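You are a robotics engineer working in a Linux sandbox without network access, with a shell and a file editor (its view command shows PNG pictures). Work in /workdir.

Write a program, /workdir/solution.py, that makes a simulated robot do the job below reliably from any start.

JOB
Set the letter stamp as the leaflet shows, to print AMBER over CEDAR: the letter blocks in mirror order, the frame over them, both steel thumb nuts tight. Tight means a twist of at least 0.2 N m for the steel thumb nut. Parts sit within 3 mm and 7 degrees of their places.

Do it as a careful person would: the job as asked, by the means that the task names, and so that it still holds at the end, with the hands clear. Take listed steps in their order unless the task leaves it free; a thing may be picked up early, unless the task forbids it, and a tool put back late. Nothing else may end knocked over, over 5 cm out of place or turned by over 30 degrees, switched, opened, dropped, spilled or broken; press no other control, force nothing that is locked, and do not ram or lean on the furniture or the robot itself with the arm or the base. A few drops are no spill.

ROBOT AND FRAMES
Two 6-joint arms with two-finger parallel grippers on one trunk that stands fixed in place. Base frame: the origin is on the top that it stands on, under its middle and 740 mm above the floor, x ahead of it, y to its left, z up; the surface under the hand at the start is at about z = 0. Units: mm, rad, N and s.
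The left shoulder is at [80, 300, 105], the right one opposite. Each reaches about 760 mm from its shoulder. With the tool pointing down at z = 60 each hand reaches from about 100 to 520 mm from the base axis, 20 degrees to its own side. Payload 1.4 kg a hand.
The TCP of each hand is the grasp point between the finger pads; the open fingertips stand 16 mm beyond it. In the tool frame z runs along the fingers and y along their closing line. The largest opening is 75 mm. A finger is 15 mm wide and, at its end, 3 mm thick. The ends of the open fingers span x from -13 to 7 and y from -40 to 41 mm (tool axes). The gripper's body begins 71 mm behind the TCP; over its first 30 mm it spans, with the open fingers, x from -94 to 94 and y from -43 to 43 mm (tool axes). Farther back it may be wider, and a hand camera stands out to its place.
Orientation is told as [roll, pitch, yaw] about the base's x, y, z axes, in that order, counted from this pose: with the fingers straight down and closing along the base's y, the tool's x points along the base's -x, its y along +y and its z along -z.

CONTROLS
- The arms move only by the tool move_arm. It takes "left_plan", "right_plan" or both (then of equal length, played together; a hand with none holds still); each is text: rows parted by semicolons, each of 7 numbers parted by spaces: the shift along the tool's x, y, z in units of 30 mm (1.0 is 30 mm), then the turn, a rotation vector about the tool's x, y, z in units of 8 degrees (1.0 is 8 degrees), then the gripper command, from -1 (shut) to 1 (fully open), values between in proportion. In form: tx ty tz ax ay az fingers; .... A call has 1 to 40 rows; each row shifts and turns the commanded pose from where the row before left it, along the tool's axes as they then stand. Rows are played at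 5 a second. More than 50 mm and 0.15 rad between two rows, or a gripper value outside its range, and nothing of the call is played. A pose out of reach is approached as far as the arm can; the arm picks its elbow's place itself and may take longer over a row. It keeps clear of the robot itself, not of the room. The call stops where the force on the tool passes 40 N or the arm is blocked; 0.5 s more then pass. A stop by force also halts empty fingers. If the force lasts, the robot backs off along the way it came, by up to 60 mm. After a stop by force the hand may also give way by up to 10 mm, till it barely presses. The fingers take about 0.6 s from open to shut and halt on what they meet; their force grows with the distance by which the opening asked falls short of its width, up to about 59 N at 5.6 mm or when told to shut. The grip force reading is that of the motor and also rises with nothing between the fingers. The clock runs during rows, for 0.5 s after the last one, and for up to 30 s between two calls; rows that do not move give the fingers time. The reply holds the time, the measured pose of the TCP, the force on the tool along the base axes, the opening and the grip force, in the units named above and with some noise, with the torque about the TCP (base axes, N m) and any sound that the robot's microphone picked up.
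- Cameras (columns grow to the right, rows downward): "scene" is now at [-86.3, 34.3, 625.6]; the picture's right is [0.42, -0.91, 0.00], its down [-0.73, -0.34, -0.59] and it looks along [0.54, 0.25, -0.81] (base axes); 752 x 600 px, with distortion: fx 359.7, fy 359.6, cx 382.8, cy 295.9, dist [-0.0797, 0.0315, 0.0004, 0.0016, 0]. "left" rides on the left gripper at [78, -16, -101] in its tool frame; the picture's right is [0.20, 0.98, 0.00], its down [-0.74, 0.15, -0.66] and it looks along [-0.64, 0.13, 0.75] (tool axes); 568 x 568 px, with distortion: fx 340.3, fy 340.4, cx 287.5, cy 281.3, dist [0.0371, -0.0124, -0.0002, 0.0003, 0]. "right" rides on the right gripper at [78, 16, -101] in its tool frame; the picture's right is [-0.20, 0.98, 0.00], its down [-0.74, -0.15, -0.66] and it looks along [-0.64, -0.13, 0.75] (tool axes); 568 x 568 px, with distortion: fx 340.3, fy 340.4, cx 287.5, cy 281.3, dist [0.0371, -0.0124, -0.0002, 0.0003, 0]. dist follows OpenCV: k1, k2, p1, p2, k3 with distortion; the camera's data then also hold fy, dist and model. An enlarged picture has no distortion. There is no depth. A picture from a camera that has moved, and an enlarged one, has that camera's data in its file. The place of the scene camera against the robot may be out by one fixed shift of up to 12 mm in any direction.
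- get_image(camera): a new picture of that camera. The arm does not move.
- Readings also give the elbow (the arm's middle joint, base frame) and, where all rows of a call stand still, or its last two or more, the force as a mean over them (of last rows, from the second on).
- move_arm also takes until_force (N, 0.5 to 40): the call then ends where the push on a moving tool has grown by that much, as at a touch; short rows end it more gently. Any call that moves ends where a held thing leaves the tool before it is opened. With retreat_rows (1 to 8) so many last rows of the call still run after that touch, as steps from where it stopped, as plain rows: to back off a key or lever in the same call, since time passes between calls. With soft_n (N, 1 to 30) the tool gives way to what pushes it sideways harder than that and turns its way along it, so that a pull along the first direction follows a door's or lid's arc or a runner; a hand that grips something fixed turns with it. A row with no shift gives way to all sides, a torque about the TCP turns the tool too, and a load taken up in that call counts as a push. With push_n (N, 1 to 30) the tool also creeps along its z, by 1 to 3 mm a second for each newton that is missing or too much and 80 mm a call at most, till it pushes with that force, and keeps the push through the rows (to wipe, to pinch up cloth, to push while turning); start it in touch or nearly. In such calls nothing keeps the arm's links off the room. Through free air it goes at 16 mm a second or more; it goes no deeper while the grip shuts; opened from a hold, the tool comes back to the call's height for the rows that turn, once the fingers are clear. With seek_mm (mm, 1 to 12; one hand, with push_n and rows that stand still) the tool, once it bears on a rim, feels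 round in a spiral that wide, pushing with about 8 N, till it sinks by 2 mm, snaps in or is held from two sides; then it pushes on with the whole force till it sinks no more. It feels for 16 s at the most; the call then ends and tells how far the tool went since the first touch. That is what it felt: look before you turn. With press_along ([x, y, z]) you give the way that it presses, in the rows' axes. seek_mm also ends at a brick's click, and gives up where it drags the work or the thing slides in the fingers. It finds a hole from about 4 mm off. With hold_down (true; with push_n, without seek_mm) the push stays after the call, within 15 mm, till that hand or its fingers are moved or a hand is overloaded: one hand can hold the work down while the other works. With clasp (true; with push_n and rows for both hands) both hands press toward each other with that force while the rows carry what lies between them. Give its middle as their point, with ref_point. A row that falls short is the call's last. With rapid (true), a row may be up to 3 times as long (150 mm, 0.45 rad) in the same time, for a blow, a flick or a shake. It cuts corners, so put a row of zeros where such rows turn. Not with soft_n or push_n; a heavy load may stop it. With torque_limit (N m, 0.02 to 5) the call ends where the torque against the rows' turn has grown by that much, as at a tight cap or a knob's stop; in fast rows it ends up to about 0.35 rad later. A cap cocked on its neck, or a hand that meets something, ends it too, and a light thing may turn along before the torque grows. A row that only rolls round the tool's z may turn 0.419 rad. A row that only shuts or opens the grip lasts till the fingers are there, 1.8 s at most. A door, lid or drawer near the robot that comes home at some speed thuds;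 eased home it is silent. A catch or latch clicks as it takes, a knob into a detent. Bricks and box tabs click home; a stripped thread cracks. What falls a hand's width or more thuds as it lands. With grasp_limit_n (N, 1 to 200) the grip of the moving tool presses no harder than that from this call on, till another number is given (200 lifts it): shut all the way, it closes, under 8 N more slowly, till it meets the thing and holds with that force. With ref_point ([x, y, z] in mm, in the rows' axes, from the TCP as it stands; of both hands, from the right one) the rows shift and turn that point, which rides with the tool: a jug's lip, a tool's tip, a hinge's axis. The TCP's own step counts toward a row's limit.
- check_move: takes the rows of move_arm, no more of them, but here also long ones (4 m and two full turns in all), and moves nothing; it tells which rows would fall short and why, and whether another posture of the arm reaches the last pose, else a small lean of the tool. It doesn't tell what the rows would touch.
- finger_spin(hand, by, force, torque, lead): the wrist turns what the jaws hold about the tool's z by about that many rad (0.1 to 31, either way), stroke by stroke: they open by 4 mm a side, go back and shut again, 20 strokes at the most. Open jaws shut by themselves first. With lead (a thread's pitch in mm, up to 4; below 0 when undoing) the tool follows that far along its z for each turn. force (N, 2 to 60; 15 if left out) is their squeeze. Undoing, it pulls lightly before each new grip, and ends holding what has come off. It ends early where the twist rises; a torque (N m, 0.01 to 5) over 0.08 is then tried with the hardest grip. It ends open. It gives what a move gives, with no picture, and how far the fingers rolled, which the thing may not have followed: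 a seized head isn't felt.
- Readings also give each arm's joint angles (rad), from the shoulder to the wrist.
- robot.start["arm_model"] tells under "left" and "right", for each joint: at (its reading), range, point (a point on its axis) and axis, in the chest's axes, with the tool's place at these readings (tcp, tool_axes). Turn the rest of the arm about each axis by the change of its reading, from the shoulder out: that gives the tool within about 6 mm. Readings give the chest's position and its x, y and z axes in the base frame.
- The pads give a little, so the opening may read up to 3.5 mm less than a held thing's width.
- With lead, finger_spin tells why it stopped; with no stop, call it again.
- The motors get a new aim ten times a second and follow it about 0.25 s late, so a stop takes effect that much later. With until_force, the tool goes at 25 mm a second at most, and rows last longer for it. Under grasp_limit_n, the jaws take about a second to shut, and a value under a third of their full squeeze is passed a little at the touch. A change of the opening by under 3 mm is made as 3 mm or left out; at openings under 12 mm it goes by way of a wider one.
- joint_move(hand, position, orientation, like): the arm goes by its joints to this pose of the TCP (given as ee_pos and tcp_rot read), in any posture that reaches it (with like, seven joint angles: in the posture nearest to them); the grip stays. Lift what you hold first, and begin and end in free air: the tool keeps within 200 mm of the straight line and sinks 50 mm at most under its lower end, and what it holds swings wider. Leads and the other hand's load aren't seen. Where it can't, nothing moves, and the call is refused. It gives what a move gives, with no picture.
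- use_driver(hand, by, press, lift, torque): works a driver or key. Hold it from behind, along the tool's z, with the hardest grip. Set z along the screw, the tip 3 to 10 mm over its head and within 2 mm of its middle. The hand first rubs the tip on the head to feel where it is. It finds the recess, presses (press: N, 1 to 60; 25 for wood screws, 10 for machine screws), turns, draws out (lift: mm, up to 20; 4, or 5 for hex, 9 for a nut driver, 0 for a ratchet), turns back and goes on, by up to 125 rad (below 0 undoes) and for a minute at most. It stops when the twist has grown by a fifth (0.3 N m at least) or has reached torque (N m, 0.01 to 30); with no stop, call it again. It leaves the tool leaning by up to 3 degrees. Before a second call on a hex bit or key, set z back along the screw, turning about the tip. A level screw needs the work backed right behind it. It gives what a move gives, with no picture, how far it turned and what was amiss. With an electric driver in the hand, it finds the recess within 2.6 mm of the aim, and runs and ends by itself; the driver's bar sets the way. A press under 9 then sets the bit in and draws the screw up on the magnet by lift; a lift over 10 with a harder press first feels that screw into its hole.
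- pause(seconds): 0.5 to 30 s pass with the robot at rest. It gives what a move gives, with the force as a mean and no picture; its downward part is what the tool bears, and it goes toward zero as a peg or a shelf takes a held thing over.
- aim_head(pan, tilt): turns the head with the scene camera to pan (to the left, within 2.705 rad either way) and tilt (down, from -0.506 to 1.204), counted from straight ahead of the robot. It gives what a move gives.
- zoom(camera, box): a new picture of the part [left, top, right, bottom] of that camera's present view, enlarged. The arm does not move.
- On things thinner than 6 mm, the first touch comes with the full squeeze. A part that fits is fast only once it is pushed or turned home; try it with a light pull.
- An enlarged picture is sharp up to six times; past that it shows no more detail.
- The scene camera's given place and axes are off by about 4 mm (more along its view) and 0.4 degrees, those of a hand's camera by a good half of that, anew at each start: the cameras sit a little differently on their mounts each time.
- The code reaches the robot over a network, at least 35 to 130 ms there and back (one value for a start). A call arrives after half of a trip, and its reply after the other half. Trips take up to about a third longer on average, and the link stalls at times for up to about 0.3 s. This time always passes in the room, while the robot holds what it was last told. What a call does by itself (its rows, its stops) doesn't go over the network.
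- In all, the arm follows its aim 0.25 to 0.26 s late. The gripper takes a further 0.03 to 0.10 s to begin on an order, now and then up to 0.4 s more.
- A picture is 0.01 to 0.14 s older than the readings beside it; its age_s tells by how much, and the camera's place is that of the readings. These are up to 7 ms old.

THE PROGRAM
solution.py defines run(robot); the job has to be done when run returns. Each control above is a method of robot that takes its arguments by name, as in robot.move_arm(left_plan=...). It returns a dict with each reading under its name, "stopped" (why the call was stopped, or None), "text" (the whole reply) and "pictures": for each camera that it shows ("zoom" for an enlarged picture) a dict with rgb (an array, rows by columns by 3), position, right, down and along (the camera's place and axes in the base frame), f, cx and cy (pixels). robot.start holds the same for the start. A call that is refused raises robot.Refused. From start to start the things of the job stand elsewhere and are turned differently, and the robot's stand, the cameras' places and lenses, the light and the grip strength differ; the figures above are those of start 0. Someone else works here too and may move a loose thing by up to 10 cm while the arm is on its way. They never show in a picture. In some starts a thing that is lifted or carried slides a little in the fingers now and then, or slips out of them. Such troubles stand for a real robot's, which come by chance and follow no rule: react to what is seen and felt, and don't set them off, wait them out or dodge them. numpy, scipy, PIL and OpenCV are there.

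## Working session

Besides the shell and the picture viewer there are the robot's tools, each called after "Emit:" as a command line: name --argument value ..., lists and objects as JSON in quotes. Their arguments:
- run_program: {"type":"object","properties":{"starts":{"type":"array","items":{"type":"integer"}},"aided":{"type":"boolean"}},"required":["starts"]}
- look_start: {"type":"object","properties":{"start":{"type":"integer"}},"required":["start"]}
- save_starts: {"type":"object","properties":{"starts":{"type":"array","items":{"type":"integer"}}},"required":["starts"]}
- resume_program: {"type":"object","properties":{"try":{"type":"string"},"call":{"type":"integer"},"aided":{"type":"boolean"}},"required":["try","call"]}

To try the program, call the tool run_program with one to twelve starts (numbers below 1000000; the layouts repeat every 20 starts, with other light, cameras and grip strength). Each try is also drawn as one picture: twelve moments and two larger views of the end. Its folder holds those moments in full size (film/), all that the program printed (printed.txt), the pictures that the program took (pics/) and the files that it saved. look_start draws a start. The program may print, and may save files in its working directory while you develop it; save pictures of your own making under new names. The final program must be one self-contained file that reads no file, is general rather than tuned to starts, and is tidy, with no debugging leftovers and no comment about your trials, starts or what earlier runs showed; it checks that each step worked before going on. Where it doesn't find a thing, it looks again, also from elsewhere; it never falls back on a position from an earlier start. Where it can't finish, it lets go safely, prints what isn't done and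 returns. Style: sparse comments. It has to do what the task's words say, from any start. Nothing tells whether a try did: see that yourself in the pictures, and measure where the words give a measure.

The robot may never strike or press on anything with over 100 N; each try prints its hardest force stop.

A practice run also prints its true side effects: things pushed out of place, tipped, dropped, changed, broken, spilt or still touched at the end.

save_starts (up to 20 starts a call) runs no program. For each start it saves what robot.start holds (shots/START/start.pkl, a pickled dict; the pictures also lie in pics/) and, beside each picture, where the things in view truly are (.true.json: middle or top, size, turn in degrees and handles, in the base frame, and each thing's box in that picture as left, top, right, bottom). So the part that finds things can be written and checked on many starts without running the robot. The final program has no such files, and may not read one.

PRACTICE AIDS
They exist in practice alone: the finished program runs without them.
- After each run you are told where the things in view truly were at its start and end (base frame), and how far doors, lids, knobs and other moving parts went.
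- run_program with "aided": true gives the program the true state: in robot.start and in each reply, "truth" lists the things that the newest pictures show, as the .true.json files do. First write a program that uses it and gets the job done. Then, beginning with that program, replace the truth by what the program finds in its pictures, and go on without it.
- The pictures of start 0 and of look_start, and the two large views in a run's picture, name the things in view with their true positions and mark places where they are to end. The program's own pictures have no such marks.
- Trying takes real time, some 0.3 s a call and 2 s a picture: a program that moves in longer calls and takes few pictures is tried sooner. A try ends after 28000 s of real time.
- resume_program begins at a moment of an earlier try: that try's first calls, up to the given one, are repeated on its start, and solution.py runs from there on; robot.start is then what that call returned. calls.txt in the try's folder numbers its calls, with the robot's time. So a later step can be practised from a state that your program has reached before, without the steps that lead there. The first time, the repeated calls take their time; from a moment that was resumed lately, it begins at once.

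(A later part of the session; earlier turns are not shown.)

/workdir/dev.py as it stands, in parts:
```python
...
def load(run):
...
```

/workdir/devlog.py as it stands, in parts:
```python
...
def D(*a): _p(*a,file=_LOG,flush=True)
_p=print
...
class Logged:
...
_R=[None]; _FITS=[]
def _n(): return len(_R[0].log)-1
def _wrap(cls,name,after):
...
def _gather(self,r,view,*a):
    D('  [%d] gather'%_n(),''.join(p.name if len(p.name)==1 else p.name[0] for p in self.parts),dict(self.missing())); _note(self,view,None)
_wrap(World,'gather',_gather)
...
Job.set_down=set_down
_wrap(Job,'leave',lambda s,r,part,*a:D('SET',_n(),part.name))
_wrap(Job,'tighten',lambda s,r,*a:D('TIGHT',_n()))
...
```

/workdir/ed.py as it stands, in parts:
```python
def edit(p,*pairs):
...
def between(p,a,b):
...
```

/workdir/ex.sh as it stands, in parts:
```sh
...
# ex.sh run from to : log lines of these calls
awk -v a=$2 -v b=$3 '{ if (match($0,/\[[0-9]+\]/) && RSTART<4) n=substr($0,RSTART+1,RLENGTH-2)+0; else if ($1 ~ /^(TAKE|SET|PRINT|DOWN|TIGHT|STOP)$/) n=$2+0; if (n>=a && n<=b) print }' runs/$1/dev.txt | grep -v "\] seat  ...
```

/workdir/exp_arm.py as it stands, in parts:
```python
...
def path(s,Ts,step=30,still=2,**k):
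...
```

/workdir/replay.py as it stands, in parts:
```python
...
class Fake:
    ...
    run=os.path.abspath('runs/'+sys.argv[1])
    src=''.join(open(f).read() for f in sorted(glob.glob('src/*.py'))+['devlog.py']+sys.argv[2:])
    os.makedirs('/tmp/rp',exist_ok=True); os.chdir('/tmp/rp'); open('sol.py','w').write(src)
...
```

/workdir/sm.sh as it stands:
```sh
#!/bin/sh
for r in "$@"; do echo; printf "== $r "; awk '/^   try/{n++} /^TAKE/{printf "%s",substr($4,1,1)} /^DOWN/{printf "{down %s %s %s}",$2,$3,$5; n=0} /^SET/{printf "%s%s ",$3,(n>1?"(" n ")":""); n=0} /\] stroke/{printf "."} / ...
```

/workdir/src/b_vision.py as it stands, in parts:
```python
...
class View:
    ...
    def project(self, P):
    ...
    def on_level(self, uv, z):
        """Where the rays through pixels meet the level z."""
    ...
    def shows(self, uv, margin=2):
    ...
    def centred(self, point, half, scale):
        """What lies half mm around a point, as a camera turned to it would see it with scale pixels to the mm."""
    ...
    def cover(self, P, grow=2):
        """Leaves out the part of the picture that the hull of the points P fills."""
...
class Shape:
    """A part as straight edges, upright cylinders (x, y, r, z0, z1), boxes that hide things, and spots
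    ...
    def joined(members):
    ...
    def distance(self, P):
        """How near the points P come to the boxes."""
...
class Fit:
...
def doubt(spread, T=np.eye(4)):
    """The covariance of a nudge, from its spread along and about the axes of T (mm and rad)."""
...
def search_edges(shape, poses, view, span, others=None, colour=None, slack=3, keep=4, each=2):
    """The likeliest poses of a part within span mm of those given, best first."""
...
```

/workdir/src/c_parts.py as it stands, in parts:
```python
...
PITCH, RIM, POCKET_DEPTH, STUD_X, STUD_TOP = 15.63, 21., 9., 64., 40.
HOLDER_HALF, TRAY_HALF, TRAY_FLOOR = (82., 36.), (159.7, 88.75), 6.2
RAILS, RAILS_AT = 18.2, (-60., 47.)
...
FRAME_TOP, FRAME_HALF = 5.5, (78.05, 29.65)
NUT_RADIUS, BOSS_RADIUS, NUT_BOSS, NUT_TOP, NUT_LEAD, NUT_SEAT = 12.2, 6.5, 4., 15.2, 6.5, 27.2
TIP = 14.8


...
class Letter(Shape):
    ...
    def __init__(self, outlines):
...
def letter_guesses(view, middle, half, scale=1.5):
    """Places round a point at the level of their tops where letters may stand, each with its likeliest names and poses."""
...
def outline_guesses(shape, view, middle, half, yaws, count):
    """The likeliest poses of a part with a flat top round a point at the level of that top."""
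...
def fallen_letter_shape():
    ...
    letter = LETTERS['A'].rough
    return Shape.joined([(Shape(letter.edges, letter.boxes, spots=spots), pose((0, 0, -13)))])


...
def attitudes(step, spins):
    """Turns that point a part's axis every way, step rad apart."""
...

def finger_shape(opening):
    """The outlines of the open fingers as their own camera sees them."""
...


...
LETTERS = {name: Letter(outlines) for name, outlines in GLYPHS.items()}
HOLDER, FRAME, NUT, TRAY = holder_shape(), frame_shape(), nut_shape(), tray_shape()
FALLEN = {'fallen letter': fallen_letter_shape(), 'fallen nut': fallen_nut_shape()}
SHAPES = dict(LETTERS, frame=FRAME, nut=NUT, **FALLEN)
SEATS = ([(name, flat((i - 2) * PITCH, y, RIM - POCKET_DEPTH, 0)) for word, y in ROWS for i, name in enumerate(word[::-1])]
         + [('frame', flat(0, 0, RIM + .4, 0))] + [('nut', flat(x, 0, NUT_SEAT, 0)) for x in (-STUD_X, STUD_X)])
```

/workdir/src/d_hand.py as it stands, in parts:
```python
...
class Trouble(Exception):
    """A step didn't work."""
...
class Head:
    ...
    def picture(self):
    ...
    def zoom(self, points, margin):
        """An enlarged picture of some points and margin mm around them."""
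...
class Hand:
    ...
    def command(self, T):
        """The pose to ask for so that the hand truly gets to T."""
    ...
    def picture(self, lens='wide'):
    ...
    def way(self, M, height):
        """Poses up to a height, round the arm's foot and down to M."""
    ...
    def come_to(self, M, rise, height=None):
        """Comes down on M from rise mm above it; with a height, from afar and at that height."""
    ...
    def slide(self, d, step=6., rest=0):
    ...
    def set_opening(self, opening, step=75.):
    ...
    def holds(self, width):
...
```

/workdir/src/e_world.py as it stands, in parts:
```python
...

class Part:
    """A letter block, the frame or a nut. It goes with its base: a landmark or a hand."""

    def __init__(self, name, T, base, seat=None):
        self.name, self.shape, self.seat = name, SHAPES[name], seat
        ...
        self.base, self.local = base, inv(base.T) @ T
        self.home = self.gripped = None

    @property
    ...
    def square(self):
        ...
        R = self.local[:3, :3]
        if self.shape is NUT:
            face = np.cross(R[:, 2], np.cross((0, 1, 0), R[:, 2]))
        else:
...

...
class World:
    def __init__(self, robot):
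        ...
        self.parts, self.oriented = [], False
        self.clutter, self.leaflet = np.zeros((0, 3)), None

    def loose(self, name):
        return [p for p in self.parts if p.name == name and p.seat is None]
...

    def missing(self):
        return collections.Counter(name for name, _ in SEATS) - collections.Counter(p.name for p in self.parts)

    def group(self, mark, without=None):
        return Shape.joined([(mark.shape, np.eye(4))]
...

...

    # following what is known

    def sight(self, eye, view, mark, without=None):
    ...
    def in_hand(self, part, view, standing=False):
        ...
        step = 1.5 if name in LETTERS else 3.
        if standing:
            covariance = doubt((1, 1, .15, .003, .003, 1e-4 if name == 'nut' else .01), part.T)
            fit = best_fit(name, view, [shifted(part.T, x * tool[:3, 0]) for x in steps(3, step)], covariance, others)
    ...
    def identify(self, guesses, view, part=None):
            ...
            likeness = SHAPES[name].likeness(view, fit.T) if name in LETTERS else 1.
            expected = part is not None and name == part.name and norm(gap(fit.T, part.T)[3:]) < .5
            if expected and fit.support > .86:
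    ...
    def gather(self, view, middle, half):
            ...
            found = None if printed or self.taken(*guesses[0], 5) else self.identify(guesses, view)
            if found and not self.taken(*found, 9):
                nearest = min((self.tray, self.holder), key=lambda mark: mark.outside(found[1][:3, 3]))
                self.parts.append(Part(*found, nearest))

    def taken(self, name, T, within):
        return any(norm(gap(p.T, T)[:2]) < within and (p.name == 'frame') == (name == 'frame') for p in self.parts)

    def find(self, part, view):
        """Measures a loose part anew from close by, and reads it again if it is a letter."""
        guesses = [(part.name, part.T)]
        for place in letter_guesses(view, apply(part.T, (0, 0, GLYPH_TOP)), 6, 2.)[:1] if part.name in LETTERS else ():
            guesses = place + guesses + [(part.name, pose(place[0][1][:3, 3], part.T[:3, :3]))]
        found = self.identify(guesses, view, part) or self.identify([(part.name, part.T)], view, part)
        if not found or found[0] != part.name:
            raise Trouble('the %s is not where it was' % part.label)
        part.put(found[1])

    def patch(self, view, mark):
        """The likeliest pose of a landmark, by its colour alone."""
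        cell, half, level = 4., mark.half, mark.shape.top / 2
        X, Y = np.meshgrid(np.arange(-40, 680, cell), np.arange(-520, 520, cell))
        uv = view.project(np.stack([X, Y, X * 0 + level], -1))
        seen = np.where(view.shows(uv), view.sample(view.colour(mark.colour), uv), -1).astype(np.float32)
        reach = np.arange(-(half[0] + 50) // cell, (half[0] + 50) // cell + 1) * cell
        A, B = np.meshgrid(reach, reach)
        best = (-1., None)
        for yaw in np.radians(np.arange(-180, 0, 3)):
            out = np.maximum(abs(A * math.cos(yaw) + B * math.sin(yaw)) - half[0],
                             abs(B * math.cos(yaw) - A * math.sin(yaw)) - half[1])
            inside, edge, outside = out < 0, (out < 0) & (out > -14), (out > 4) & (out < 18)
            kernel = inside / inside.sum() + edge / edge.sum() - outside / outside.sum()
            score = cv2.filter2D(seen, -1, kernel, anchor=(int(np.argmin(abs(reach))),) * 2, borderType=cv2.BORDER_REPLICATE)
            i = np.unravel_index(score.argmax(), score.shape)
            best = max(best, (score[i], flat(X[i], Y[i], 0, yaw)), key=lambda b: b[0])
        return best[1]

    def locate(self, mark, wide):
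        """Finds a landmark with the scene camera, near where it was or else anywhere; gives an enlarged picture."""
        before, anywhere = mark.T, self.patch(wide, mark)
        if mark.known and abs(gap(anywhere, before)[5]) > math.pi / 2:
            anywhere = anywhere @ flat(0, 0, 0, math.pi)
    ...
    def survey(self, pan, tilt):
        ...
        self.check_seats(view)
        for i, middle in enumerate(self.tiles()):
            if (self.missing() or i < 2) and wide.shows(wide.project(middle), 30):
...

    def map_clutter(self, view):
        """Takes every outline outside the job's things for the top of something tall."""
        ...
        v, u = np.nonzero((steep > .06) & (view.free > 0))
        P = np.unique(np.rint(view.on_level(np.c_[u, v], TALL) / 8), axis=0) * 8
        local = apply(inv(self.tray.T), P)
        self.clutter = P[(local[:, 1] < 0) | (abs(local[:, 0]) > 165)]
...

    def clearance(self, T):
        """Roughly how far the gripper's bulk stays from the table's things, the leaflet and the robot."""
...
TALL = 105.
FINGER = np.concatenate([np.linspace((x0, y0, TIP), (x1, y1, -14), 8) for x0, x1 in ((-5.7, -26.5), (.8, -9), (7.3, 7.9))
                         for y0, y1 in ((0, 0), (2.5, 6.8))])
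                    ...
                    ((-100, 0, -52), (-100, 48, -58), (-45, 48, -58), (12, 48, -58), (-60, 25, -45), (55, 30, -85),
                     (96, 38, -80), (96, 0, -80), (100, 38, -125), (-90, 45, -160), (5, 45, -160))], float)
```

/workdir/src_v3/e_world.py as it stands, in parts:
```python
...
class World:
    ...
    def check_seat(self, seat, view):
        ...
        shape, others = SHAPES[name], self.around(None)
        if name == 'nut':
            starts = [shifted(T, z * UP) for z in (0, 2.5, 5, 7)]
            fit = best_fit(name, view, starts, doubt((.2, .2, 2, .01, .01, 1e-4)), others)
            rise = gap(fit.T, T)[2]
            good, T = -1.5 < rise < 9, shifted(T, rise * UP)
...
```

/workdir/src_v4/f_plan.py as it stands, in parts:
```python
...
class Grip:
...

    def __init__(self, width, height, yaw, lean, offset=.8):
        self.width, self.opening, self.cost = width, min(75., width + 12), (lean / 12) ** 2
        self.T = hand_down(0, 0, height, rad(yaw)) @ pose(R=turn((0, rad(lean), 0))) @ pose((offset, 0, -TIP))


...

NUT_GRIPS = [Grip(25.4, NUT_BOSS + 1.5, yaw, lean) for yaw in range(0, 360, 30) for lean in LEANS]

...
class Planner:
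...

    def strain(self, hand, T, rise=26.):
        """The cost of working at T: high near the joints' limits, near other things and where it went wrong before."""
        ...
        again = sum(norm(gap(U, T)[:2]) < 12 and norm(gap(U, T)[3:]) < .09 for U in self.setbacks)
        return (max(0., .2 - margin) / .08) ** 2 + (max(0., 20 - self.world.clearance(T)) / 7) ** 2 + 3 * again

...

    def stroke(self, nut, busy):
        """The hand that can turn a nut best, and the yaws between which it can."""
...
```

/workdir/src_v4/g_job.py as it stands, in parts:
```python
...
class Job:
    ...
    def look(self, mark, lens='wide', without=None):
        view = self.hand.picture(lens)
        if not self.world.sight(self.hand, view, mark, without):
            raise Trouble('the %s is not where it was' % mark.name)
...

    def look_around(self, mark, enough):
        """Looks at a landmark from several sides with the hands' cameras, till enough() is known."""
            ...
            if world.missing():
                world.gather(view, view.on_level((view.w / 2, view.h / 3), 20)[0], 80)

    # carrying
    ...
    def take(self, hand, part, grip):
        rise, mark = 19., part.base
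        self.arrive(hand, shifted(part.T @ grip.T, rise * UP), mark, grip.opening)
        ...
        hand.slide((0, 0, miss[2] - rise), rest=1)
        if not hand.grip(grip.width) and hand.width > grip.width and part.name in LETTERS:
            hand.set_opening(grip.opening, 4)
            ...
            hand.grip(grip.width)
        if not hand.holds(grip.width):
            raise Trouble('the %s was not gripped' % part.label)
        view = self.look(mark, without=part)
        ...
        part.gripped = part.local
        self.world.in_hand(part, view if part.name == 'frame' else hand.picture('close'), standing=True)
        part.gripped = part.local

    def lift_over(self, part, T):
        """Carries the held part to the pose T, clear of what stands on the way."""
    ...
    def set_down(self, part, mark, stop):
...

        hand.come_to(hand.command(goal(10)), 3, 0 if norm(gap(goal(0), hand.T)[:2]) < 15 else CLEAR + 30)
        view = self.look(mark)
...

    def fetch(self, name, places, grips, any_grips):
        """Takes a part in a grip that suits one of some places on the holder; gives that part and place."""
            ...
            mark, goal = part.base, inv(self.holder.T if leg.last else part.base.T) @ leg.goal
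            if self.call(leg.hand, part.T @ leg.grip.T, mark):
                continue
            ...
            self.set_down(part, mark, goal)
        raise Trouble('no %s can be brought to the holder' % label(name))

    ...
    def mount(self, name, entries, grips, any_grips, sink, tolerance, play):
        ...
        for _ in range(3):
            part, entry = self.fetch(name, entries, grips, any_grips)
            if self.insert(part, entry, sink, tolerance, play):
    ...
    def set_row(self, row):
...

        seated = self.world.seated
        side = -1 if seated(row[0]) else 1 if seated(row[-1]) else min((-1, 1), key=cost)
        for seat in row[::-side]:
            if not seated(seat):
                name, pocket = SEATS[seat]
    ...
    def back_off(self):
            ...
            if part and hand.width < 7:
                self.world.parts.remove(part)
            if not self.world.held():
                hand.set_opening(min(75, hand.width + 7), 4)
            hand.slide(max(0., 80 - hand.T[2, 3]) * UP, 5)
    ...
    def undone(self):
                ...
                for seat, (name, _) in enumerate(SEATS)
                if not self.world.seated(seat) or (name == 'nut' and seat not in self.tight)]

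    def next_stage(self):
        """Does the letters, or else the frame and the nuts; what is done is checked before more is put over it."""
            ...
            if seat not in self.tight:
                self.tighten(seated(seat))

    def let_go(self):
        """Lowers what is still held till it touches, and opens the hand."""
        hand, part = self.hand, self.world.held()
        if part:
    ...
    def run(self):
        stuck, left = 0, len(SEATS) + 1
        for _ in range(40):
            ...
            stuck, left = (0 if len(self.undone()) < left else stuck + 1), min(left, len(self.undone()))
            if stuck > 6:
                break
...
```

View /tmp/a.png

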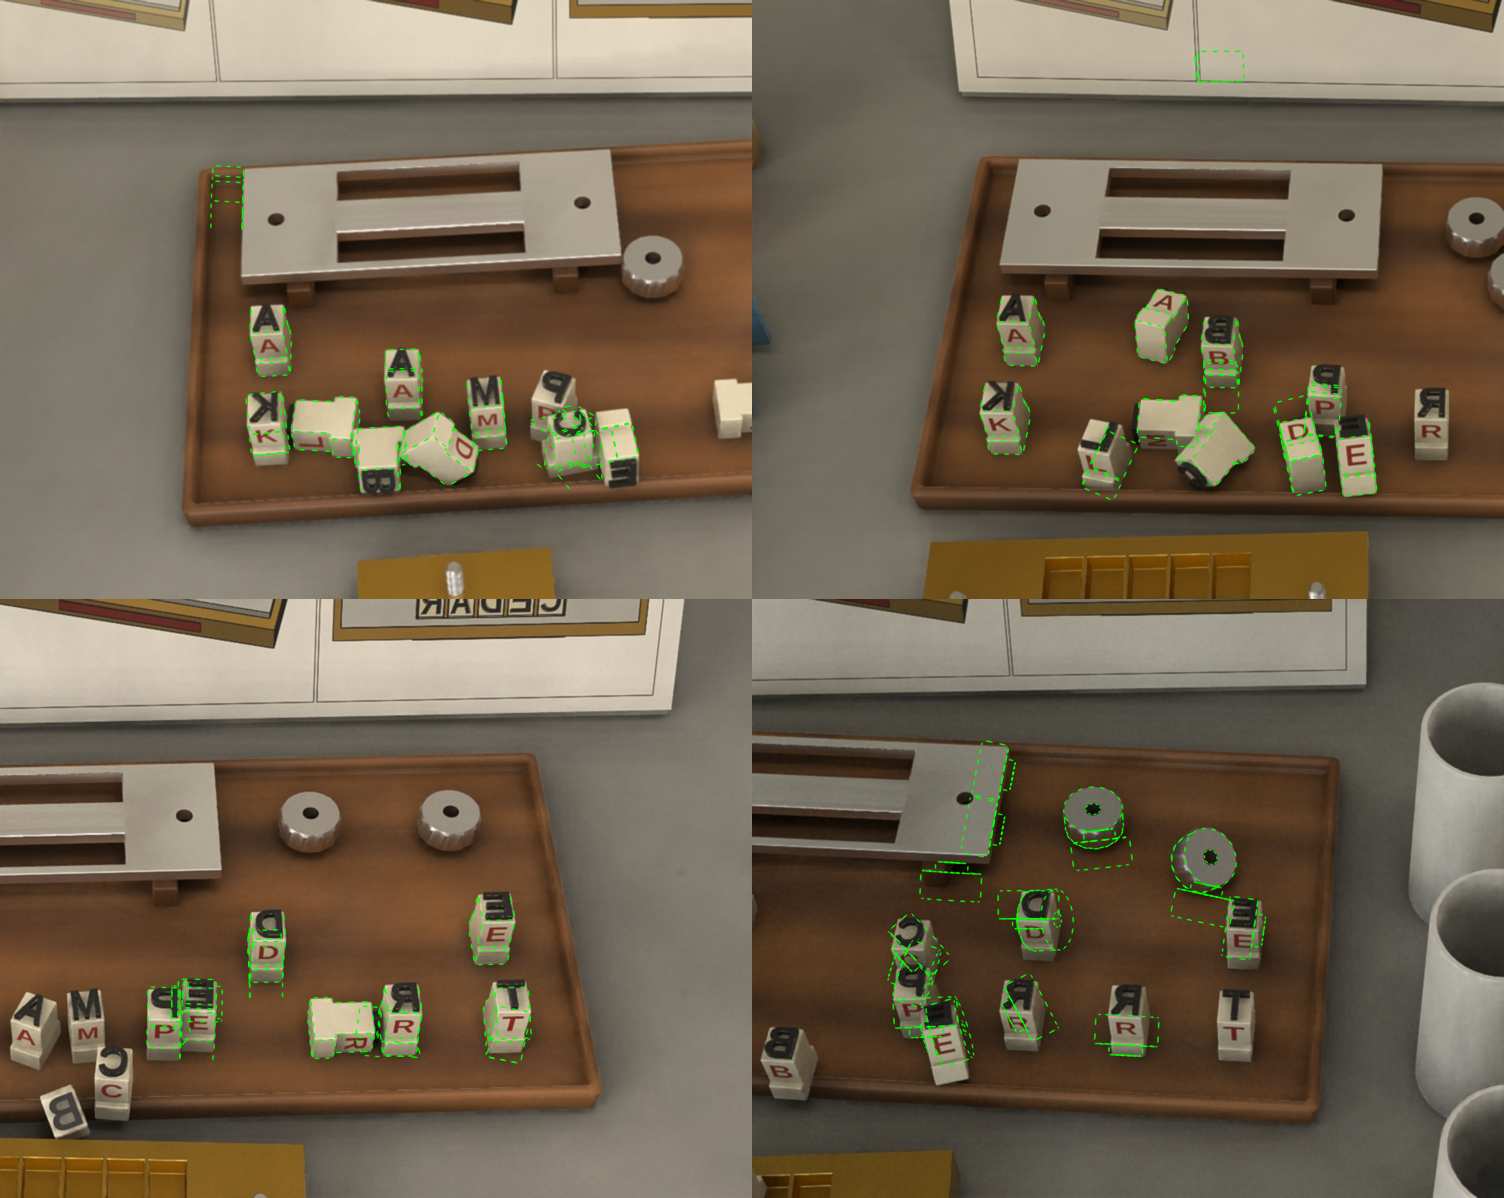

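```bash
cd /workdir && cat > /tmp/e2.py <<'E'
from ed import *
edit('src/c_parts.py',
("12.2, 6.5, 4., 15.2, 6.5, 27.2","12.2, 7.3, 4., 15.2, 6.5, 27.2"),
("TIP = 14.8\n","MIDDLE = {'letter': 13., 'nut': 9.6}\nTIP = 14.8\n"),
("pose((0, 0, -13)))])","pose((0, 0, -MIDDLE['letter'])))])"),
("def finger_shape(opening):",'''def fitting_shapes():
    """What else the gripper may meet: the tray's rim and rails, and the holder's studs."""
    (x, y), (u, v) = TRAY_HALF, RAILS_AT
    tray = [((-x, -y, 0), (6 - x, y, 11)), ((x - 6, -y, 0), (x, y, 11)), ((-x, -y, 0), (x, 6 - y, 11)),
            ((-x, y - 6, 0), (x, y, 11)), ((-x, -y, 0), (x, y, TRAY_FLOOR))]
    tray += [((u + a - 5, v - 35, 0), (u + a + 5, v + 31, RAILS)) for a in (-55, 55)]
    return Shape(boxes=tray), Shape(boxes=[((a - 4, -4, 0), (a + 4, 4, STUD_TOP)) for a in (-STUD_X, STUD_X)])


def finger_shape(opening):'''),
("FALLEN = {","TRAY_FITTINGS, STUDS = fitting_shapes()\nFALLEN = {"),
("SEATS = ([(name","ATTITUDES = {'fallen letter': attitudes(rad(25), np.radians(range(0, 180, 30))), 'fallen nut': attitudes(rad(20), (0,))}\nSEATS = ([(name"))

W='src/e_world.py'
edit(W,
("class Part:",'''def kind(name):
    return 'letter' if name in LETTERS else name.split()[-1]


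class Part:'''),
('''    def __init__(self, name, T, base, seat=None):''','''    def __init__(self, name, T, base, seat=None, eye=None):'''),
("        self.home = self.gripped = None\n","        self.home, self.gripped, self.eye = None, None, eye\n"),
('''        if self.shape is NUT:
            face''','''        if kind(self.name) == 'nut':
            face'''),
("        self.clutter, self.leaflet = np.zeros((0, 3)), None\n","        self.clutter, self.leaflet = np.zeros((0, 3)), None\n        self.spares, self.upset, self.awkward = {}, False, []\n"),
(between(W,"    def missing(self):","    def group("),
'''    def fallen(self):
        return [p for p in self.parts if p.name in FALLEN]

    def wanted(self):
        """The names of the parts to keep track of: the spare letters too, once something has fallen."""
        return [name for name, _ in SEATS] + list(self.spares) * self.upset

    def missing(self):
        names = collections.Counter(self.wanted()) - collections.Counter(p.name for p in self.parts)
        return collections.Counter(map(kind, names.elements())) - collections.Counter(kind(p.name) for p in self.fallen())

    def strays(self):
        """The spare letters that a fall has put out of their places."""
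        gaps = {p.name: gap(p.T, self.tray.T @ self.spares[p.name]) for p in self.parts if p.name in self.spares}
        return [name for name in self.spares if self.upset
                and (name not in gaps or norm(gaps[name][:2]) > 30 or abs(gaps[name][5]) > .4)]

    def nearest(self, point):
        return min((self.tray, self.holder), key=lambda mark: mark.outside(point))

    def ground(self, point):
        return RIM if self.holder.outside(point) < 0 else TRAY_FLOOR if self.tray.outside(point) < 0 else 0.

'''),
('''    # following what is known
''','''    def obstacles(self, but):
        return Shape.joined([(t.shape, t.T) for t in self.parts + [self.holder] if t is not but]
                            + [(TRAY_FITTINGS, self.tray.T), (STUDS, self.holder.T),
                               (Shape(boxes=[((-999, -999, -99), (999, 999, 0))]), np.eye(4))])

    # following what is known
'''),
('''        if standing:
            covariance = doubt((1, 1, .15''','''        if name in FALLEN:
            starts = [shifted(part.T, x * tool[:3, 0]) for x in steps(3, step)]
            fit = best_fit(name, view, starts, doubt((1.5, .2, 1, .004, .1, .004), tool), others)
        elif standing:
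            covariance = doubt((1, 1, .15'''),
('''            expected = part is not None''','''            if name == 'nut':
                upended = [shifted(fit.T, z * UP) @ pose(R=turn((math.pi, 0, 0))) for z in (5.6, MIDDLE['nut'])]
                likeness *= best_fit('fallen nut', view, upended, covariance, others).support < fit.support + .03
            expected = part is not None'''),
(between(W,"            if found and not self.taken(*found, 9):","    def patch("),
'''            if found and not self.taken(*found, 9):
                self.add(*found, view.T[:3, 3])

    def add(self, name, T, eye):
        """Notes a part that seems to stand upright; on the tray's rim, or where it can't be taken, it counts as fallen."""
        at = T[:3, 3]
        if kind(name) in MIDDLE and name in self.wanted():
            if abs(self.tray.outside(at) + 3) < 15 or sum(norm((p - at)[:2]) < 12 for p in self.awkward) > 1:
                name, T = 'fallen ' + kind(name), shifted(T, MIDDLE[kind(name)] * UP)
        self.parts.append(Part(name, T, self.nearest(at), eye=eye))

    def taken(self, name, T, within):
        """Whether another part is known to be there, or the frame over it."""
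        for part in self.parts:
            d = apply(inv(part.T), T[:3, 3])
            if part.name == 'frame' != name:
                if name not in LETTERS and d[2] < 0 and max(abs(d[:2]) - FRAME_HALF) < 0:
                    return True
            elif norm(gap(part.T, T)[:2]) < within and (part.name == 'frame') == (name == 'frame'):
                return True
        return False

    def tumbled(self, name, view, middle, half, part=None):
        """The best pose of a fallen part, any way up, within half mm of a point. It lies on the ground,
        or else on the line of sight along which the part given was seen before."""
        shape, eye, others = FALLEN[name], view.T[:3, 3], self.around(part)
        near, colour = view.centred(middle, half + 20, 1.5), 'cream' if kind(name) == 'letter' else None
        for other in self.parts:
            if other is not part and other.name != 'frame':
                near.cover(apply(other.T, other.shape.edges.reshape(-1, 3)) * .8 + .2 * apply(other.T, (0, 0, 10)), 0)
        poses, covariance = [pose(middle, R) for R in ATTITUDES[name]], doubt((2, 2, .5, .2, .2, .2))
        if part:
            sight = (middle - part.eye) / norm(middle - part.eye)
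            covariance[:3, :3] = 1.2 ** 2 * np.eye(3) + 15 ** 2 * np.outer(sight, sight)
        best, tried = (0., None), []
        for T in search_edges(shape, poses, near, half, None, colour, 2, 300, 1 if part else 4):
            ray = (T[:3, 3] - eye) / norm(T[:3, 3] - eye)
            if part:
                weight = np.linalg.inv(covariance[:3, :3]) @ ray
                T = shifted(T, ray * (weight @ (middle - T[:3, 3])) / (weight @ ray))
            else:
                T = shifted(T, ray * (self.ground(T[:3, 3]) - apply(T, shape.edges)[..., 2].min()) / ray[2])
            if (sum(norm(T[:3, 3] - p) < 8 for p in tried) >= (25 if part else 7) or self.before_leaflet(T[:3, 3]) < 12
                    or (not part and self.taken(name, T, 9))):
                continue
            tried.append(T[:3, 3])
            fit = Fit(T, 0., 0, None)
            for _ in range(2):
                fit = best_fit(name, view, [fit.T], covariance, others, pose(middle if part else T[:3, 3], fit.T[:3, :3]))
            match = shape.match(view, fit.T, colour, others) if colour else 1.
            if fit.support > (.72 if part else .83) and fit.count > 22 and match > .55:
                best = max(best, (fit.support + .4 * match + .1 * min(1., fit.count / 45), fit.T), key=lambda b: b[0])
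        return best

    def gather_fallen(self, views):
        """Looks for what is still missing in any pose, in some pictures of places."""
        for name in FALLEN:
            if kind(name) in self.missing():
                finds = [(*self.tumbled(name, view, middle, 95), view.T[:3, 3]) for view, middle in views]
                _, T, eye = max(finds, key=lambda found: found[0])
                if T is not None:
                    self.parts.append(Part(name, T, self.nearest(T[:3, 3]), eye=eye))
                    self.upset = True

    def find(self, part, view):
        """Measures a loose part anew from close by, and reads it again if it is a letter."""
        name, top = part.name, apply(part.T, (0, 0, part.shape.top))
        guesses = [(name, part.T)]
        if name in FALLEN:
            starts = search_edges(part.shape, [part.T], view, 8, self.around(part), keep=2) + [part.T]
            starts = [pose(T[:3, 3], part.T[:3, :3]) for T in starts]
            fit = best_fit(name, view, starts, doubt((2, 2, .7, .06, .06, .06)), self.around(part), part.T)
            found = (name, fit.T) if fit.support > .66 else None
        else:
            for place in letter_guesses(view, top, 6, 2.)[:1] if name in LETTERS else ():
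                guesses = place + guesses + [(name, pose(place[0][1][:3, 3], part.T[:3, :3]))]
            if name == 'nut':
                guesses += [(name, T) for T in outline_guesses(NUT, view, top, 8, (0,), 1)]
            found = self.identify(guesses, view, part) or self.identify([(name, part.T)], view, part)
        if not found or found[0] != name:
            raise Trouble('the %s is not where it was' % part.label)
        part.put(found[1])

'''),
(between(W,"        for i, middle in enumerate(self.tiles()):","    def map_clutter"),
'''        views = []
        for i, middle in enumerate(self.tiles()):
            if (self.missing() or i < 2) and wide.shows(wide.project(middle), 30):
                views.append((self.head.zoom(middle[None], 120), middle))
                self.gather(*views[-1], 95)
            if i > 1 and views:
                self.gather_fallen(views)
                views = []
        if not self.spares:
            self.spares = {p.name: p.local for p in self.parts
                           if p.base is self.tray and p.name in LETTERS and p.name not in self.wanted()}
        self.map_clutter(self.head.place(wide))

'''),
("        P = np.unique(np.rint(view.on_level(np.c_[u, v], TALL) / 8), axis=0) * 8\n",
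 "        P = np.unique(np.rint(np.concatenate([view.on_level(np.c_[u, v], z) for z in (LOW, TALL)]) / 8), axis=0) * 8\n"),
(between(W,"    def clearance(self, T):","FINGER = "),
'''    def clearance(self, T, obstacles=None):
        """Roughly how far the gripper's bulk stays from the table's things, the leaflet and the robot.
        It has to stay above the things of the job, unless these are given as obstacles."""
        P = apply(T, GRIPPER if obstacles is None else UNDERSIDE)
        room = [P[:, 2].min() - 48 if obstacles is None else 4 * obstacles.distance(P) - 32, self.before_leaflet(P).min()]
        for x, y, r in ((-15, 0, 40), *((*h.chain.point[0, :2], 60) for h in self.hands)):
            room.append(np.hypot(P[:, 0] - x, P[:, 1] - y).min() - r)
        if min(room) < -15:
            return -math.inf
        near = self.clutter[np.linalg.norm(self.clutter[:, :2] - T[:2, 3], axis=1) < 170]
        apart = np.linalg.norm(P[:, None, :2] - near[:, :2], axis=2)
        return float(np.maximum(apart, P[:, 2:] - near[:, 2] + 8).min(initial=min(room)))


LOW, TALL = 32., 104.
'''),
("(-90, 45, -160), (5, 45, -160))], float)\n","""(-90, 45, -160), (5, 45, -160))], float)
UNDERSIDE = np.concatenate([GRIPPER] + [np.linspace(a, b, 6) * (1, s, 1) for s in (-1, 1) for a, b in (
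    ((-100, 0, -52), (-100, 48, -58)), ((96, 0, -80), (96, 38, -80)), ((-100, 48, -58), (12, 48, -58)),
    ((-70, 0, -56), (-70, 48, -56)), ((70, 0, -85), (70, 35, -85)), ((-27, 16, -14), (-60, 25, -45)))])
"""))

P='src/f_plan.py'
edit(P,
('''    def __init__(self, width, height, yaw, lean, offset=.8):
        self.width, self.opening, self.cost = width, min(75., width + 12), (lean / 12) ** 2
        self.T = hand_down(0, 0, height, rad(yaw)) @ pose(R=turn((0, rad(lean), 0))) @ pose((offset, 0, -TIP))
''','''    def __init__(self, width, height, yaw, lean, offset=.8, depth=0.):
        self.width, self.opening, self.lean, self.cost = width, min(75., width + 12), lean, (lean / 12) ** 2
        self.T = hand_down(0, 0, height, rad(yaw)) @ pose(R=turn((0, rad(lean), 0))) @ pose((offset, 0, depth - TIP))
'''),
("NUT_GRIPS = [",'''def fallen_grips(name):
    """Grips from all round, each with the tilt from which the part still drops onto its foot."""
    for lean, depth in itertools.product(range(-180, 180, 5), (5.5, 3.5, 1.5)):
        steep = abs(lean) <= 70
        if kind(name) == 'nut':
            ways = [(25.4, 0., yaw, 24) for yaw in range(0, 360, 20)]
        else:
            ways = ([(15, 3.5 + depth / 4, yaw, 18) if steep else (20, -5., yaw, 18) for yaw in (0, 180)]
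                    + [(13, 2. * steep, yaw, 28) for yaw in (90, 270)])
        for width, height, yaw, tilt in ways:
            grip = Grip(width, height, yaw, lean, 0., depth)
            grip.cost = (5.5 - depth) / (1 if kind(name) == 'nut' else 3)
            yield grip, tilt


NUT_GRIPS = ['''),
("    def strain(self, hand, T, rise=26.):","    def strain(self, hand, T, rise=26., obstacles=None):"),
("self.world.clearance(T))","self.world.clearance(T, obstacles))"),
("    def stroke(self",'''    def free_places(self, part, obstacles):
        """Level places with nothing near, best first, and what speaks against each."""
        world, places = self.world, []
        for x, y in itertools.product(range(130, 500, 30), range(-300, 301, 30)):
            p = np.array([x, y, world.ground((x, y, 0))])
            ring = p + [(r * math.cos(a), r * math.sin(a), 4) for r in (0, 14, 28) for a in np.arange(12) * math.pi / 6]
            if (p[2] < RIM and obstacles.distance(ring) > 3 and world.before_leaflet(p) > 50
                    and np.linalg.norm(world.clutter[:, :2] - p[:2], axis=1).min(initial=99) > 45):
                places.append(((max(0., world.nearest(p).outside(p)) / 40) ** 2 + norm(p - part.T[:3, 3]) / 150, p))
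        return sorted(places, key=lambda place: place[0])[:30]

    def pick_ups(self, part, obstacles, busy):
        """For each hand the best ways to pick up a fallen part and let it go upright, or else on its side:
        their cost, the grip, the hand's lean as it lets go, and the quarter turns that are then left."""
        best = {}
        for grip, tilt in fallen_grips(part.name):
            T = part.T @ grip.T
            if T[2, 2] > -.78 or T[2, 0] < -.37:
                continue
            crowding = self.crowding(T, grip, obstacles) + grip.cost + 12 * (1 + T[2, 2]) + 20 * min(0., T[2, 0]) ** 2
            for hand in self.world.hands:
                strain = None
                for left, lean in itertools.product((0, -1, 1), (0, -14, 14, -28, -38, -44)):
                    askew = abs(wrap(grip.lean - 90 * left - lean, 360)) / (20 if left else tilt)
                    cost = crowding + 4 * askew ** 2 + (lean / 30) ** 2 + 3. * (busy is not hand) + 25 * abs(left)
                    if askew <= 1 and cost < best.get((hand, left, lean), (60,))[0]:
                        strain = self.strain(hand, T, 22, obstacles) if strain is None else strain
                        if cost + strain < best.get((hand, left, lean), (60,))[0]:
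                            best[hand, left, lean] = cost + strain, hand, grip, lean, left
        return sorted(best.values(), key=lambda way: way[0])

    def righting(self, part, busy):
        """The leg that stands a fallen part up in a free place, or lays it where that can be done next."""
        best, obstacles = Leg(), self.world.obstacles(part)
        places = self.free_places(part, obstacles)
        for first, hand, grip, lean, left in self.pick_ups(part, obstacles, busy)[:8]:
            for (second, place), yaw in itertools.product(places, np.radians(range(0, 360, 30))):
                goal = hand_down(*place, yaw) @ pose(R=turn((0, rad(lean), 0)) @ grip.T[:3, :3].T)
                goal[2, 3] += place[2] - apply(goal, part.shape.edges)[..., 2].min()
                cost = first + second
                cost += self.strain(hand, goal @ grip.T, 22, obstacles) if cost < best.cost else 0
                cost += self.crowding(goal @ grip.T, grip, obstacles) if cost < best.cost else 0
                if left and cost < best.cost:
                    again = hand_down(*place + 6 * UP, yaw + math.pi * (left > 0)) @ Grip(0, 0, 0, 30).T[:, :] * 1
                    cost += min(self.strain(other, again, 22, obstacles) for other in self.world.hands)
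                if cost < best.cost:
                    best = Leg(cost, hand, grip, goal, not left)
        return best

    def stroke(self'''),
("again = hand_down(*place + 6 * UP, yaw + math.pi * (left > 0)) @ Grip(0, 0, 0, 30).T[:, :] * 1","again = pose(place) @ Grip(0, 6, deg(yaw) + 180 * (left > 0), 30).T"))

J='src/g_job.py'
edit(J,
(between(J,"        view = self.hand.picture(lens)\n        if not self.world.sight(self.hand, view, mark, without):","    def look_around"),
'''        """Takes a picture and places it by a landmark; away from the landmarks it does without."""
        world, view = self.world, self.hand.picture(lens)
        if not world.sight(self.hand, view, mark, without):
            if mark.outside(self.hand.T[:3, 3]) < 12:
                raise Trouble('the %s is not where it was' % mark.name)
            world.sight(self.hand, view, self.tray if mark is self.holder else self.holder)
        return view

'''),
("                world.gather(view, view.on_level((view.w / 2, view.h / 3), 20)[0], 80)\n",
 "                middle = view.on_level((view.w / 2, view.h / 3), 20)[0]\n                world.gather(view, middle, 80)\n                world.gather_fallen([(view, middle)])\n"),
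(between(J,"        rise, mark = 19., part.base","        if not hand.grip(grip.width) and"),
'''        mark, closing = part.base, (part.T @ grip.T)[:3, 1]
        back, rise = (UP - closing * closing[2]) / math.sqrt(1 - closing[2] ** 2), 19.
        self.arrive(hand, shifted(part.T @ grip.T, rise * back), mark, grip.opening)

        def goal():
            self.world.find(part, self.look(mark, without=part))
            return shifted(part.T @ grip.T, rise * back)

        self.world.awkward.append(part.T[:3, 3])
        miss = self.settle(goal, 6, 1.5)
        hand.slide(back * (miss[2] / back[2] - rise), rest=1)
'''),
('''        if not hand.holds(grip.width):
            raise''','''        if not (11 < hand.width < 27 if part.name in FALLEN else hand.holds(grip.width)):
            raise'''),
("standing=True)\n        part.gripped = part.local\n","standing=True)\n        part.gripped = part.local\n        self.world.awkward = [p for p in self.world.awkward if norm((p - part.T[:3, 3])[:2]) > 15]\n"),
('''        hand.come_to(hand.command(goal(10)), 3, 0 if''','''        if part.name in FALLEN:
            return self.lay_down(part, goal(9))
        hand.come_to(hand.command(goal(10)), 3, 0 if'''),
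(between(J,"    def fetch(self","            if self.call(leg.hand, part.T"),
'''    def lay_down(self, part, above):
        """Lowers the held part from a pose till the wrist feels it touch, and lets it drop onto a face."""
        hand, forces = self.hand, []
        hand.come_to(hand.command(above), 6, TALL + 20)
        while len(forces) < 3 or (forces[-1] < np.median(forces[:3]) + 4.5 and len(forces) < 13):
            hand.slide(-1.5 * UP, rest=2)
            forces.append(hand.reply[hand.side + '_wrist_force'][2])
        self.report('touch', np.array(forces))
        hand.slide(1.5 * UP)
        self.world.parts.remove(part)
        hand.set_opening(hand.width + 14, 4)
        hand.slide(40 * UP, 5)

    def stand_up(self, part):
        """Looks at a fallen part from a second side, then puts it in a free place, upright or nearer to that."""
        middle, options = part.T[:3, 3], []
        for hand, yaw, lean in itertools.product(self.world.hands, range(0, 360, 15), (0, -14, 14)):
            T = pose(middle) @ Grip(0, 45, yaw, lean).T
            parallax = norm(np.cross(*((e - middle) / norm(e - middle) for e in (part.eye, apply(T, (78, 0, -101))))))
            options.append((self.planner.strain(hand, T, 10) + 10 * max(0., .65 - parallax) + abs(lean) / 14, hand, T))
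        cost, hand, T = min(options, key=lambda option: option[0])
        if cost < math.inf:
            self.arrive(hand, T, part.base, 60)
            view = self.look(part.base, without=part)
            _, T = self.world.tumbled(part.name, view, part.T[:3, 3], 18, part)
            if T is None:
                raise Trouble('the %s is not where it was' % part.label)
            part.put(T)
        leg = self.planner.righting(part, self.hand)
        if not leg.hand:
            raise Trouble('no hand gets at the %s' % part.label)
        mark = self.world.nearest(leg.goal[:3, 3])
        stop = inv(mark.T) @ leg.goal
        self.take(leg.hand, part, leg.grip)
        self.set_down(part, mark, stop)

    def fetch(self, name, target, places, grips, any_grips):
        """Takes a part in a grip that suits one of some places on a landmark; gives that part and place."""
        for _ in range(7):
            goals = [target.T @ place for place in places]
            legs = [(self.planner.route(p, goals, grips, any_grips, self.hand), p) for p in self.world.loose(name)]
            leg, part = min(legs, key=lambda c: c[0].cost, default=(Leg(), None))
            if not leg.hand:
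                break
            mark, goal = part.base, inv(target.T if leg.last else part.base.T) @ leg.goal
'''),
("raise Trouble('no %s can be brought to the holder' % label(name))","raise Trouble('no %s can be brought to the %s' % (label(name), target.name))"),
("self.fetch(name, entries, grips","self.fetch(name, self.holder, entries, grips"),
("                self.world.parts.remove(part)\n            if not self.world.held():","                self.world.parts.remove(part)\n                self.world.upset = True\n            if not self.world.held():"),
("""                if not self.world.seated(seat) or (name == 'nut' and seat not in self.tight)]
""","""                if not self.world.seated(seat) or (name == 'nut' and seat not in self.tight)
                ] + ['the spare letter %s is not in its place' % name for name in self.world.strays()]
"""),
("""        seated = self.world.seated
        if not all(""","""        seated = self.world.seated
        if self.world.fallen():
            return self.stand_up(self.world.fallen()[0])
        if not all("""),
("""                self.tighten(seated(seat))
""","""                self.tighten(seated(seat))
        for name in self.world.strays():
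            part, stop = self.fetch(name, self.tray, [self.world.spares[name]], letter_grips(), letter_grips())
            self.set_down(part, self.tray, stop)
"""),
("stuck, left = 0, len(SEATS) + 1","stuck, left = 0, math.inf"),
("if stuck > 6:","if stuck > (12 if self.world.upset else 6):"))
edit('devlog.py',("_wrap(Job,'leave'","""def _tum(s,r,name,view,middle,half,part=None):
    D('  [%d] tumbled'%_n(),name,round(r[0],2),None if r[1] is None else (r[1][:3,3],round(deg(tilt_of(r[1])))))
    if part and r[1] is not None: _FITS.append((_n(),view.T,view.lens,_FITS[-1][3],[(p.name,r[1] if p is part else p.T) for p in s.parts+[s.holder,s.tray]],_FITS[-1][5]))
_wrap(World,'tumbled',_tum)
_wrap(Planner,'righting',lambda s,r,part,b:D('RIGHT',_n(),part.name,*([] if not r.hand else [r.hand.side,'cost %.1f'%r.cost,'w',r.grip.width,'phi',r.grip.lean,'pick',(part.T@r.grip.T)[2,:3],'put',(r.goal@r.grip.T)[2,:3],'at',r.goal[:3,3],'tilt %.0f'%deg(tilt_of(r.goal))])))
_wrap(Job,'leave'"""),("p.name if len(p.name)==1 else p.name[0]","p.name if len(p.name)==1 else '?' if p.name in FALLEN else p.name[0]"))
E
PYTHONPATH=. python /tmp/e2.py && ./build.sh && sed -i 's/(TAKE|SET|PRINT/(RIGHT|TAKE|SET|PRINT/' ex.sh && sed -i 's#/^PRINT|STOP#/^RIGHT/{printf "<up %s %s>",$2,$4} /^PRINT|STOP#' sm.sh && cat > y3.py <<'E'
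"""y3.py RUN first_call : survey + righting plan offline, on a logged survey"""
import sys,glob,os,time
from replay import Fake
run=os.path.abspath('runs/'+sys.argv[1]); first=int(sys.argv[2])
import dev
src=''.join(open(f).read() for f in sorted(glob.glob('src/*.py'))+['devlog.py'])
os.makedirs('/tmp/rp',exist_ok=True); os.chdir('/tmp/rp'); exec(src)
f=Fake(run); r=_R[0]=Logged(f); job=Job(r); w=job.world
fits=pickle.load(open(run+'/fits.pkl','rb'))
w.survey.__self__
f.i=4; w.survey(0,1)
f.i=first-1; w.upset=len(sys.argv)>3; t=time.time()
try: w.survey(0,1)
except SystemExit as e: _p(e)
_p('survey %.1f'%(time.time()-t),[(p.name,p.T[:3,3].round().tolist(),round(deg(tilt_of(p.T)))) for p in w.fallen()],dict(w.missing()))
for p in w.fallen():
    t=time.time(); job.planner.righting(p,None); _p('plan %.1f'%(time.time()-t),open('dev.txt').read().split('\n')[-2])
E
for a in "028_start7 119" "028_start13 107" "028_start20 106" "028_start28 100" "027_start37 439"; do python y3.py $a; done
```

```text
Traceback (most recent call last):
  File "/workdir/y3.py", line 8, in <module>
    f=Fake(run); r=_R[0]=Logged(f); job=Job(r); w=job.world
  File "/workdir/replay.py", line 7, in __init__
    s.run=run; s.log=dev.load(run); s.i=0; s.start=dict(s.log[0][2])
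                     ~~~~~~~~^^^^^
  File "/workdir/dev.py", line 5, in load
    log=pickle.load(open(f'{run}/log.pkl','rb'))
                    ~~~~^^^^^^^^^^^^^^^^^^^^^^^
FileNotFoundError: [Errno 2] No such file or directory: '<function run at 0x7f72b103ab60>/log.pkl'
Traceback (most recent call last):
  File "/workdir/y3.py", line 8, in <module>
    f=Fake(run); r=_R[0]=Logged(f); job=Job(r); w=job.world
  File "/workdir/replay.py", line 7, in __init__
    s.run=run; s.log=dev.load(run); s.i=0; s.start=dict(s.log[0][2])
                     ~~~~~~~~^^^^^
  File "/workdir/dev.py", line 5, in load
    log=pickle.load(open(f'{run}/log.pkl','rb'))
                    ~~~~^^^^^^^^^^^^^^^^^^^^^^^
FileNotFoundError: [Errno 2] No such file or directory: '<function run at 0x7f7520fd2b60>/log.pkl'
Traceback (most recent call last):
  File "/workdir/y3.py", line 8, in <module>
    f=Fake(run); r=_R[0]=Logged(f); job=Job(r); w=job.world
  File "/workdir/replay.py", line 7, in __init__
    s.run=run; s.log=dev.load(run); s.i=0; s.start=dict(s.log[0][2])
                     ~~~~~~~~^^^^^
  File "/workdir/dev.py", line 5, in load
    log=pickle.load(open(f'{run}/log.pkl','rb'))
                    ~~~~^^^^^^^^^^^^^^^^^^^^^^^
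FileNotFoundError: [Errno 2] No such file or directory: '<function run at 0x7ff897aa2b60>/log.pkl'
Traceback (most recent call last):
  File "/workdir/y3.py", line 8, in <module>
    f=Fake(run); r=_R[0]=Logged(f); job=Job(r); w=job.world
  File "/workdir/replay.py", line 7, in __init__
    s.run=run; s.log=dev.load(run); s.i=0; s.start=dict(s.log[0][2])
                     ~~~~~~~~^^^^^
  File "/workdir/dev.py", line 5, in load
    log=pickle.load(open(f'{run}/log.pkl','rb'))
                    ~~~~^^^^^^^^^^^^^^^^^^^^^^^
FileNotFoundError: [Errno 2] No such file or directory: '<function run at 0x7f2dd0b9eb60>/log.pkl'
Traceback (most recent call last):
  File "/workdir/y3.py", line 8, in <module>
    f=Fake(run); r=_R[0]=Logged(f); job=Job(r); w=job.world
  File "/workdir/replay.py", line 7, in __init__
    s.run=run; s.log=dev.load(run); s.i=0; s.start=dict(s.log[0][2])
                     ~~~~~~~~^^^^^
  File "/workdir/dev.py", line 5, in load
    log=pickle.load(open(f'{run}/log.pkl','rb'))
                    ~~~~^^^^^^^^^^^^^^^^^^^^^^^
FileNotFoundError: [Errno 2] No such file or directory: '<function run at 0x7f7bdf2a2b60>/log.pkl'
```

```bash
cd /workdir && sed -i 's/^run=/RUN=/; s/Fake(run)/Fake(RUN)/; /^fits=/d; /__self__/d' y3.py && for a in "028_start7 119" "028_start13 107" "028_start20 106" "028_start28 100" "027_start37 439"; do python y3.py $a 2>&1 | tail -4 | cut -c1-220; done
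```

```text
plan 3.3 RIGHT 20 fallen letter left cost 54.9 w 13 phi -130 pick [ 0.11 -0.08 -0.99] put [-0.47 -0.   -0.88] at [160.  120.    9.5] tilt 102
plan 4.4 RIGHT 20 fallen letter left cost 33.1 w 20 phi -95 pick [-0.08  0.02 -1.  ] put [ 0.  0. -1.] at [160.   120.     7.38] tilt 95
plan 3.8 RIGHT 20 fallen letter left cost 52.3 w 20 phi 75 pick [-0.05 -0.01 -1.  ] put [ 0.  0. -1.] at [280.  150.    9.5] tilt 75
plan 0.8 RIGHT 20 fallen letter left cost 32.9 w 13 phi -60 pick [ 0.41 -0.04 -0.91] put [-0.62 -0.   -0.79] at [400.    30.    21.64] tilt 22
survey 51.3 [('fallen letter', [327.0, 2.0, 19.0], 0), ('fallen letter', [354.0, -88.0, 17.0], 90), ('fallen letter', [309.0, 19.0, 17.0], 51)] {}
plan 0.7 RIGHT 18 fallen letter left cost 4.4 w 15 phi 5 pick [ 0.09 -0.   -1.  ] put [ 0.  0. -1.] at [400.    30.    19.36] tilt 5
plan 5.4 RIGHT 18 fallen letter left cost 31.8 w 20 phi -100 pick [-0.17  0.03 -0.99] put [-0.  0. -1.] at [190.   -60.     8.24] tilt 100
plan 0.8 RIGHT 18 fallen letter left cost 24.7 w 13 phi -45 pick [ 0.1   0.19 -0.98] put [-0.62 -0.   -0.79] at [400.    30.    19.96] tilt 7
survey 203.9 [('fallen letter', [334.0, 91.0, 17.0], 95), ('fallen letter', [331.0, 35.0, 22.0], 30), ('fallen letter', [400.0, 116.0, 16.0], 100)] {'letter': 2}
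plan 0.3 RIGHT 39 fallen letter
plan 0.7 RIGHT 39 fallen letter left cost 5.2 w 13 phi -30 pick [-0.   -0.05 -1.  ] put [-0.47  0.   -0.88] at [220.     0.    12.99] tilt 2
plan 0.6 RIGHT 39 fallen letter left cost 30.4 w 13 phi -105 pick [-0.09  0.   -1.  ] put [-0.24  0.   -0.97] at [220.     0.     9.87] tilt 91
plan 0.8 RIGHT 18 fallen letter left cost 7.9 w 15 phi 0 pick [ 0.  0. -1.] put [ 0.  0. -1.] at [160.    60.    12.65] tilt 0
plan 0.8 RIGHT 18 fallen letter left cost 9.2 w 13 phi -25 pick [ 0.01  0.07 -1.  ] put [-0.47 -0.   -0.88] at [130.    60.    13.15] tilt 3
plan 2.7 RIGHT 18 fallen nut left cost 12.0 w 25.4 phi -40 pick [-0.04  0.06 -1.  ] put [-0.47  0.   -0.88] at [370.    60.    17.12] tilt 12
plan 0.8 RIGHT 18 fallen letter left cost 28.4 w 13 phi -5 pick [ 0.2  -0.39 -0.9 ] put [-0.  0. -1.] at [160.    60.    13.46] tilt 5
  File "<string>", line 2114, in new
  File "<string>", line 1408, in survey
  File "<string>", line 1374, in locate
Trouble: the holder is not in sight
```

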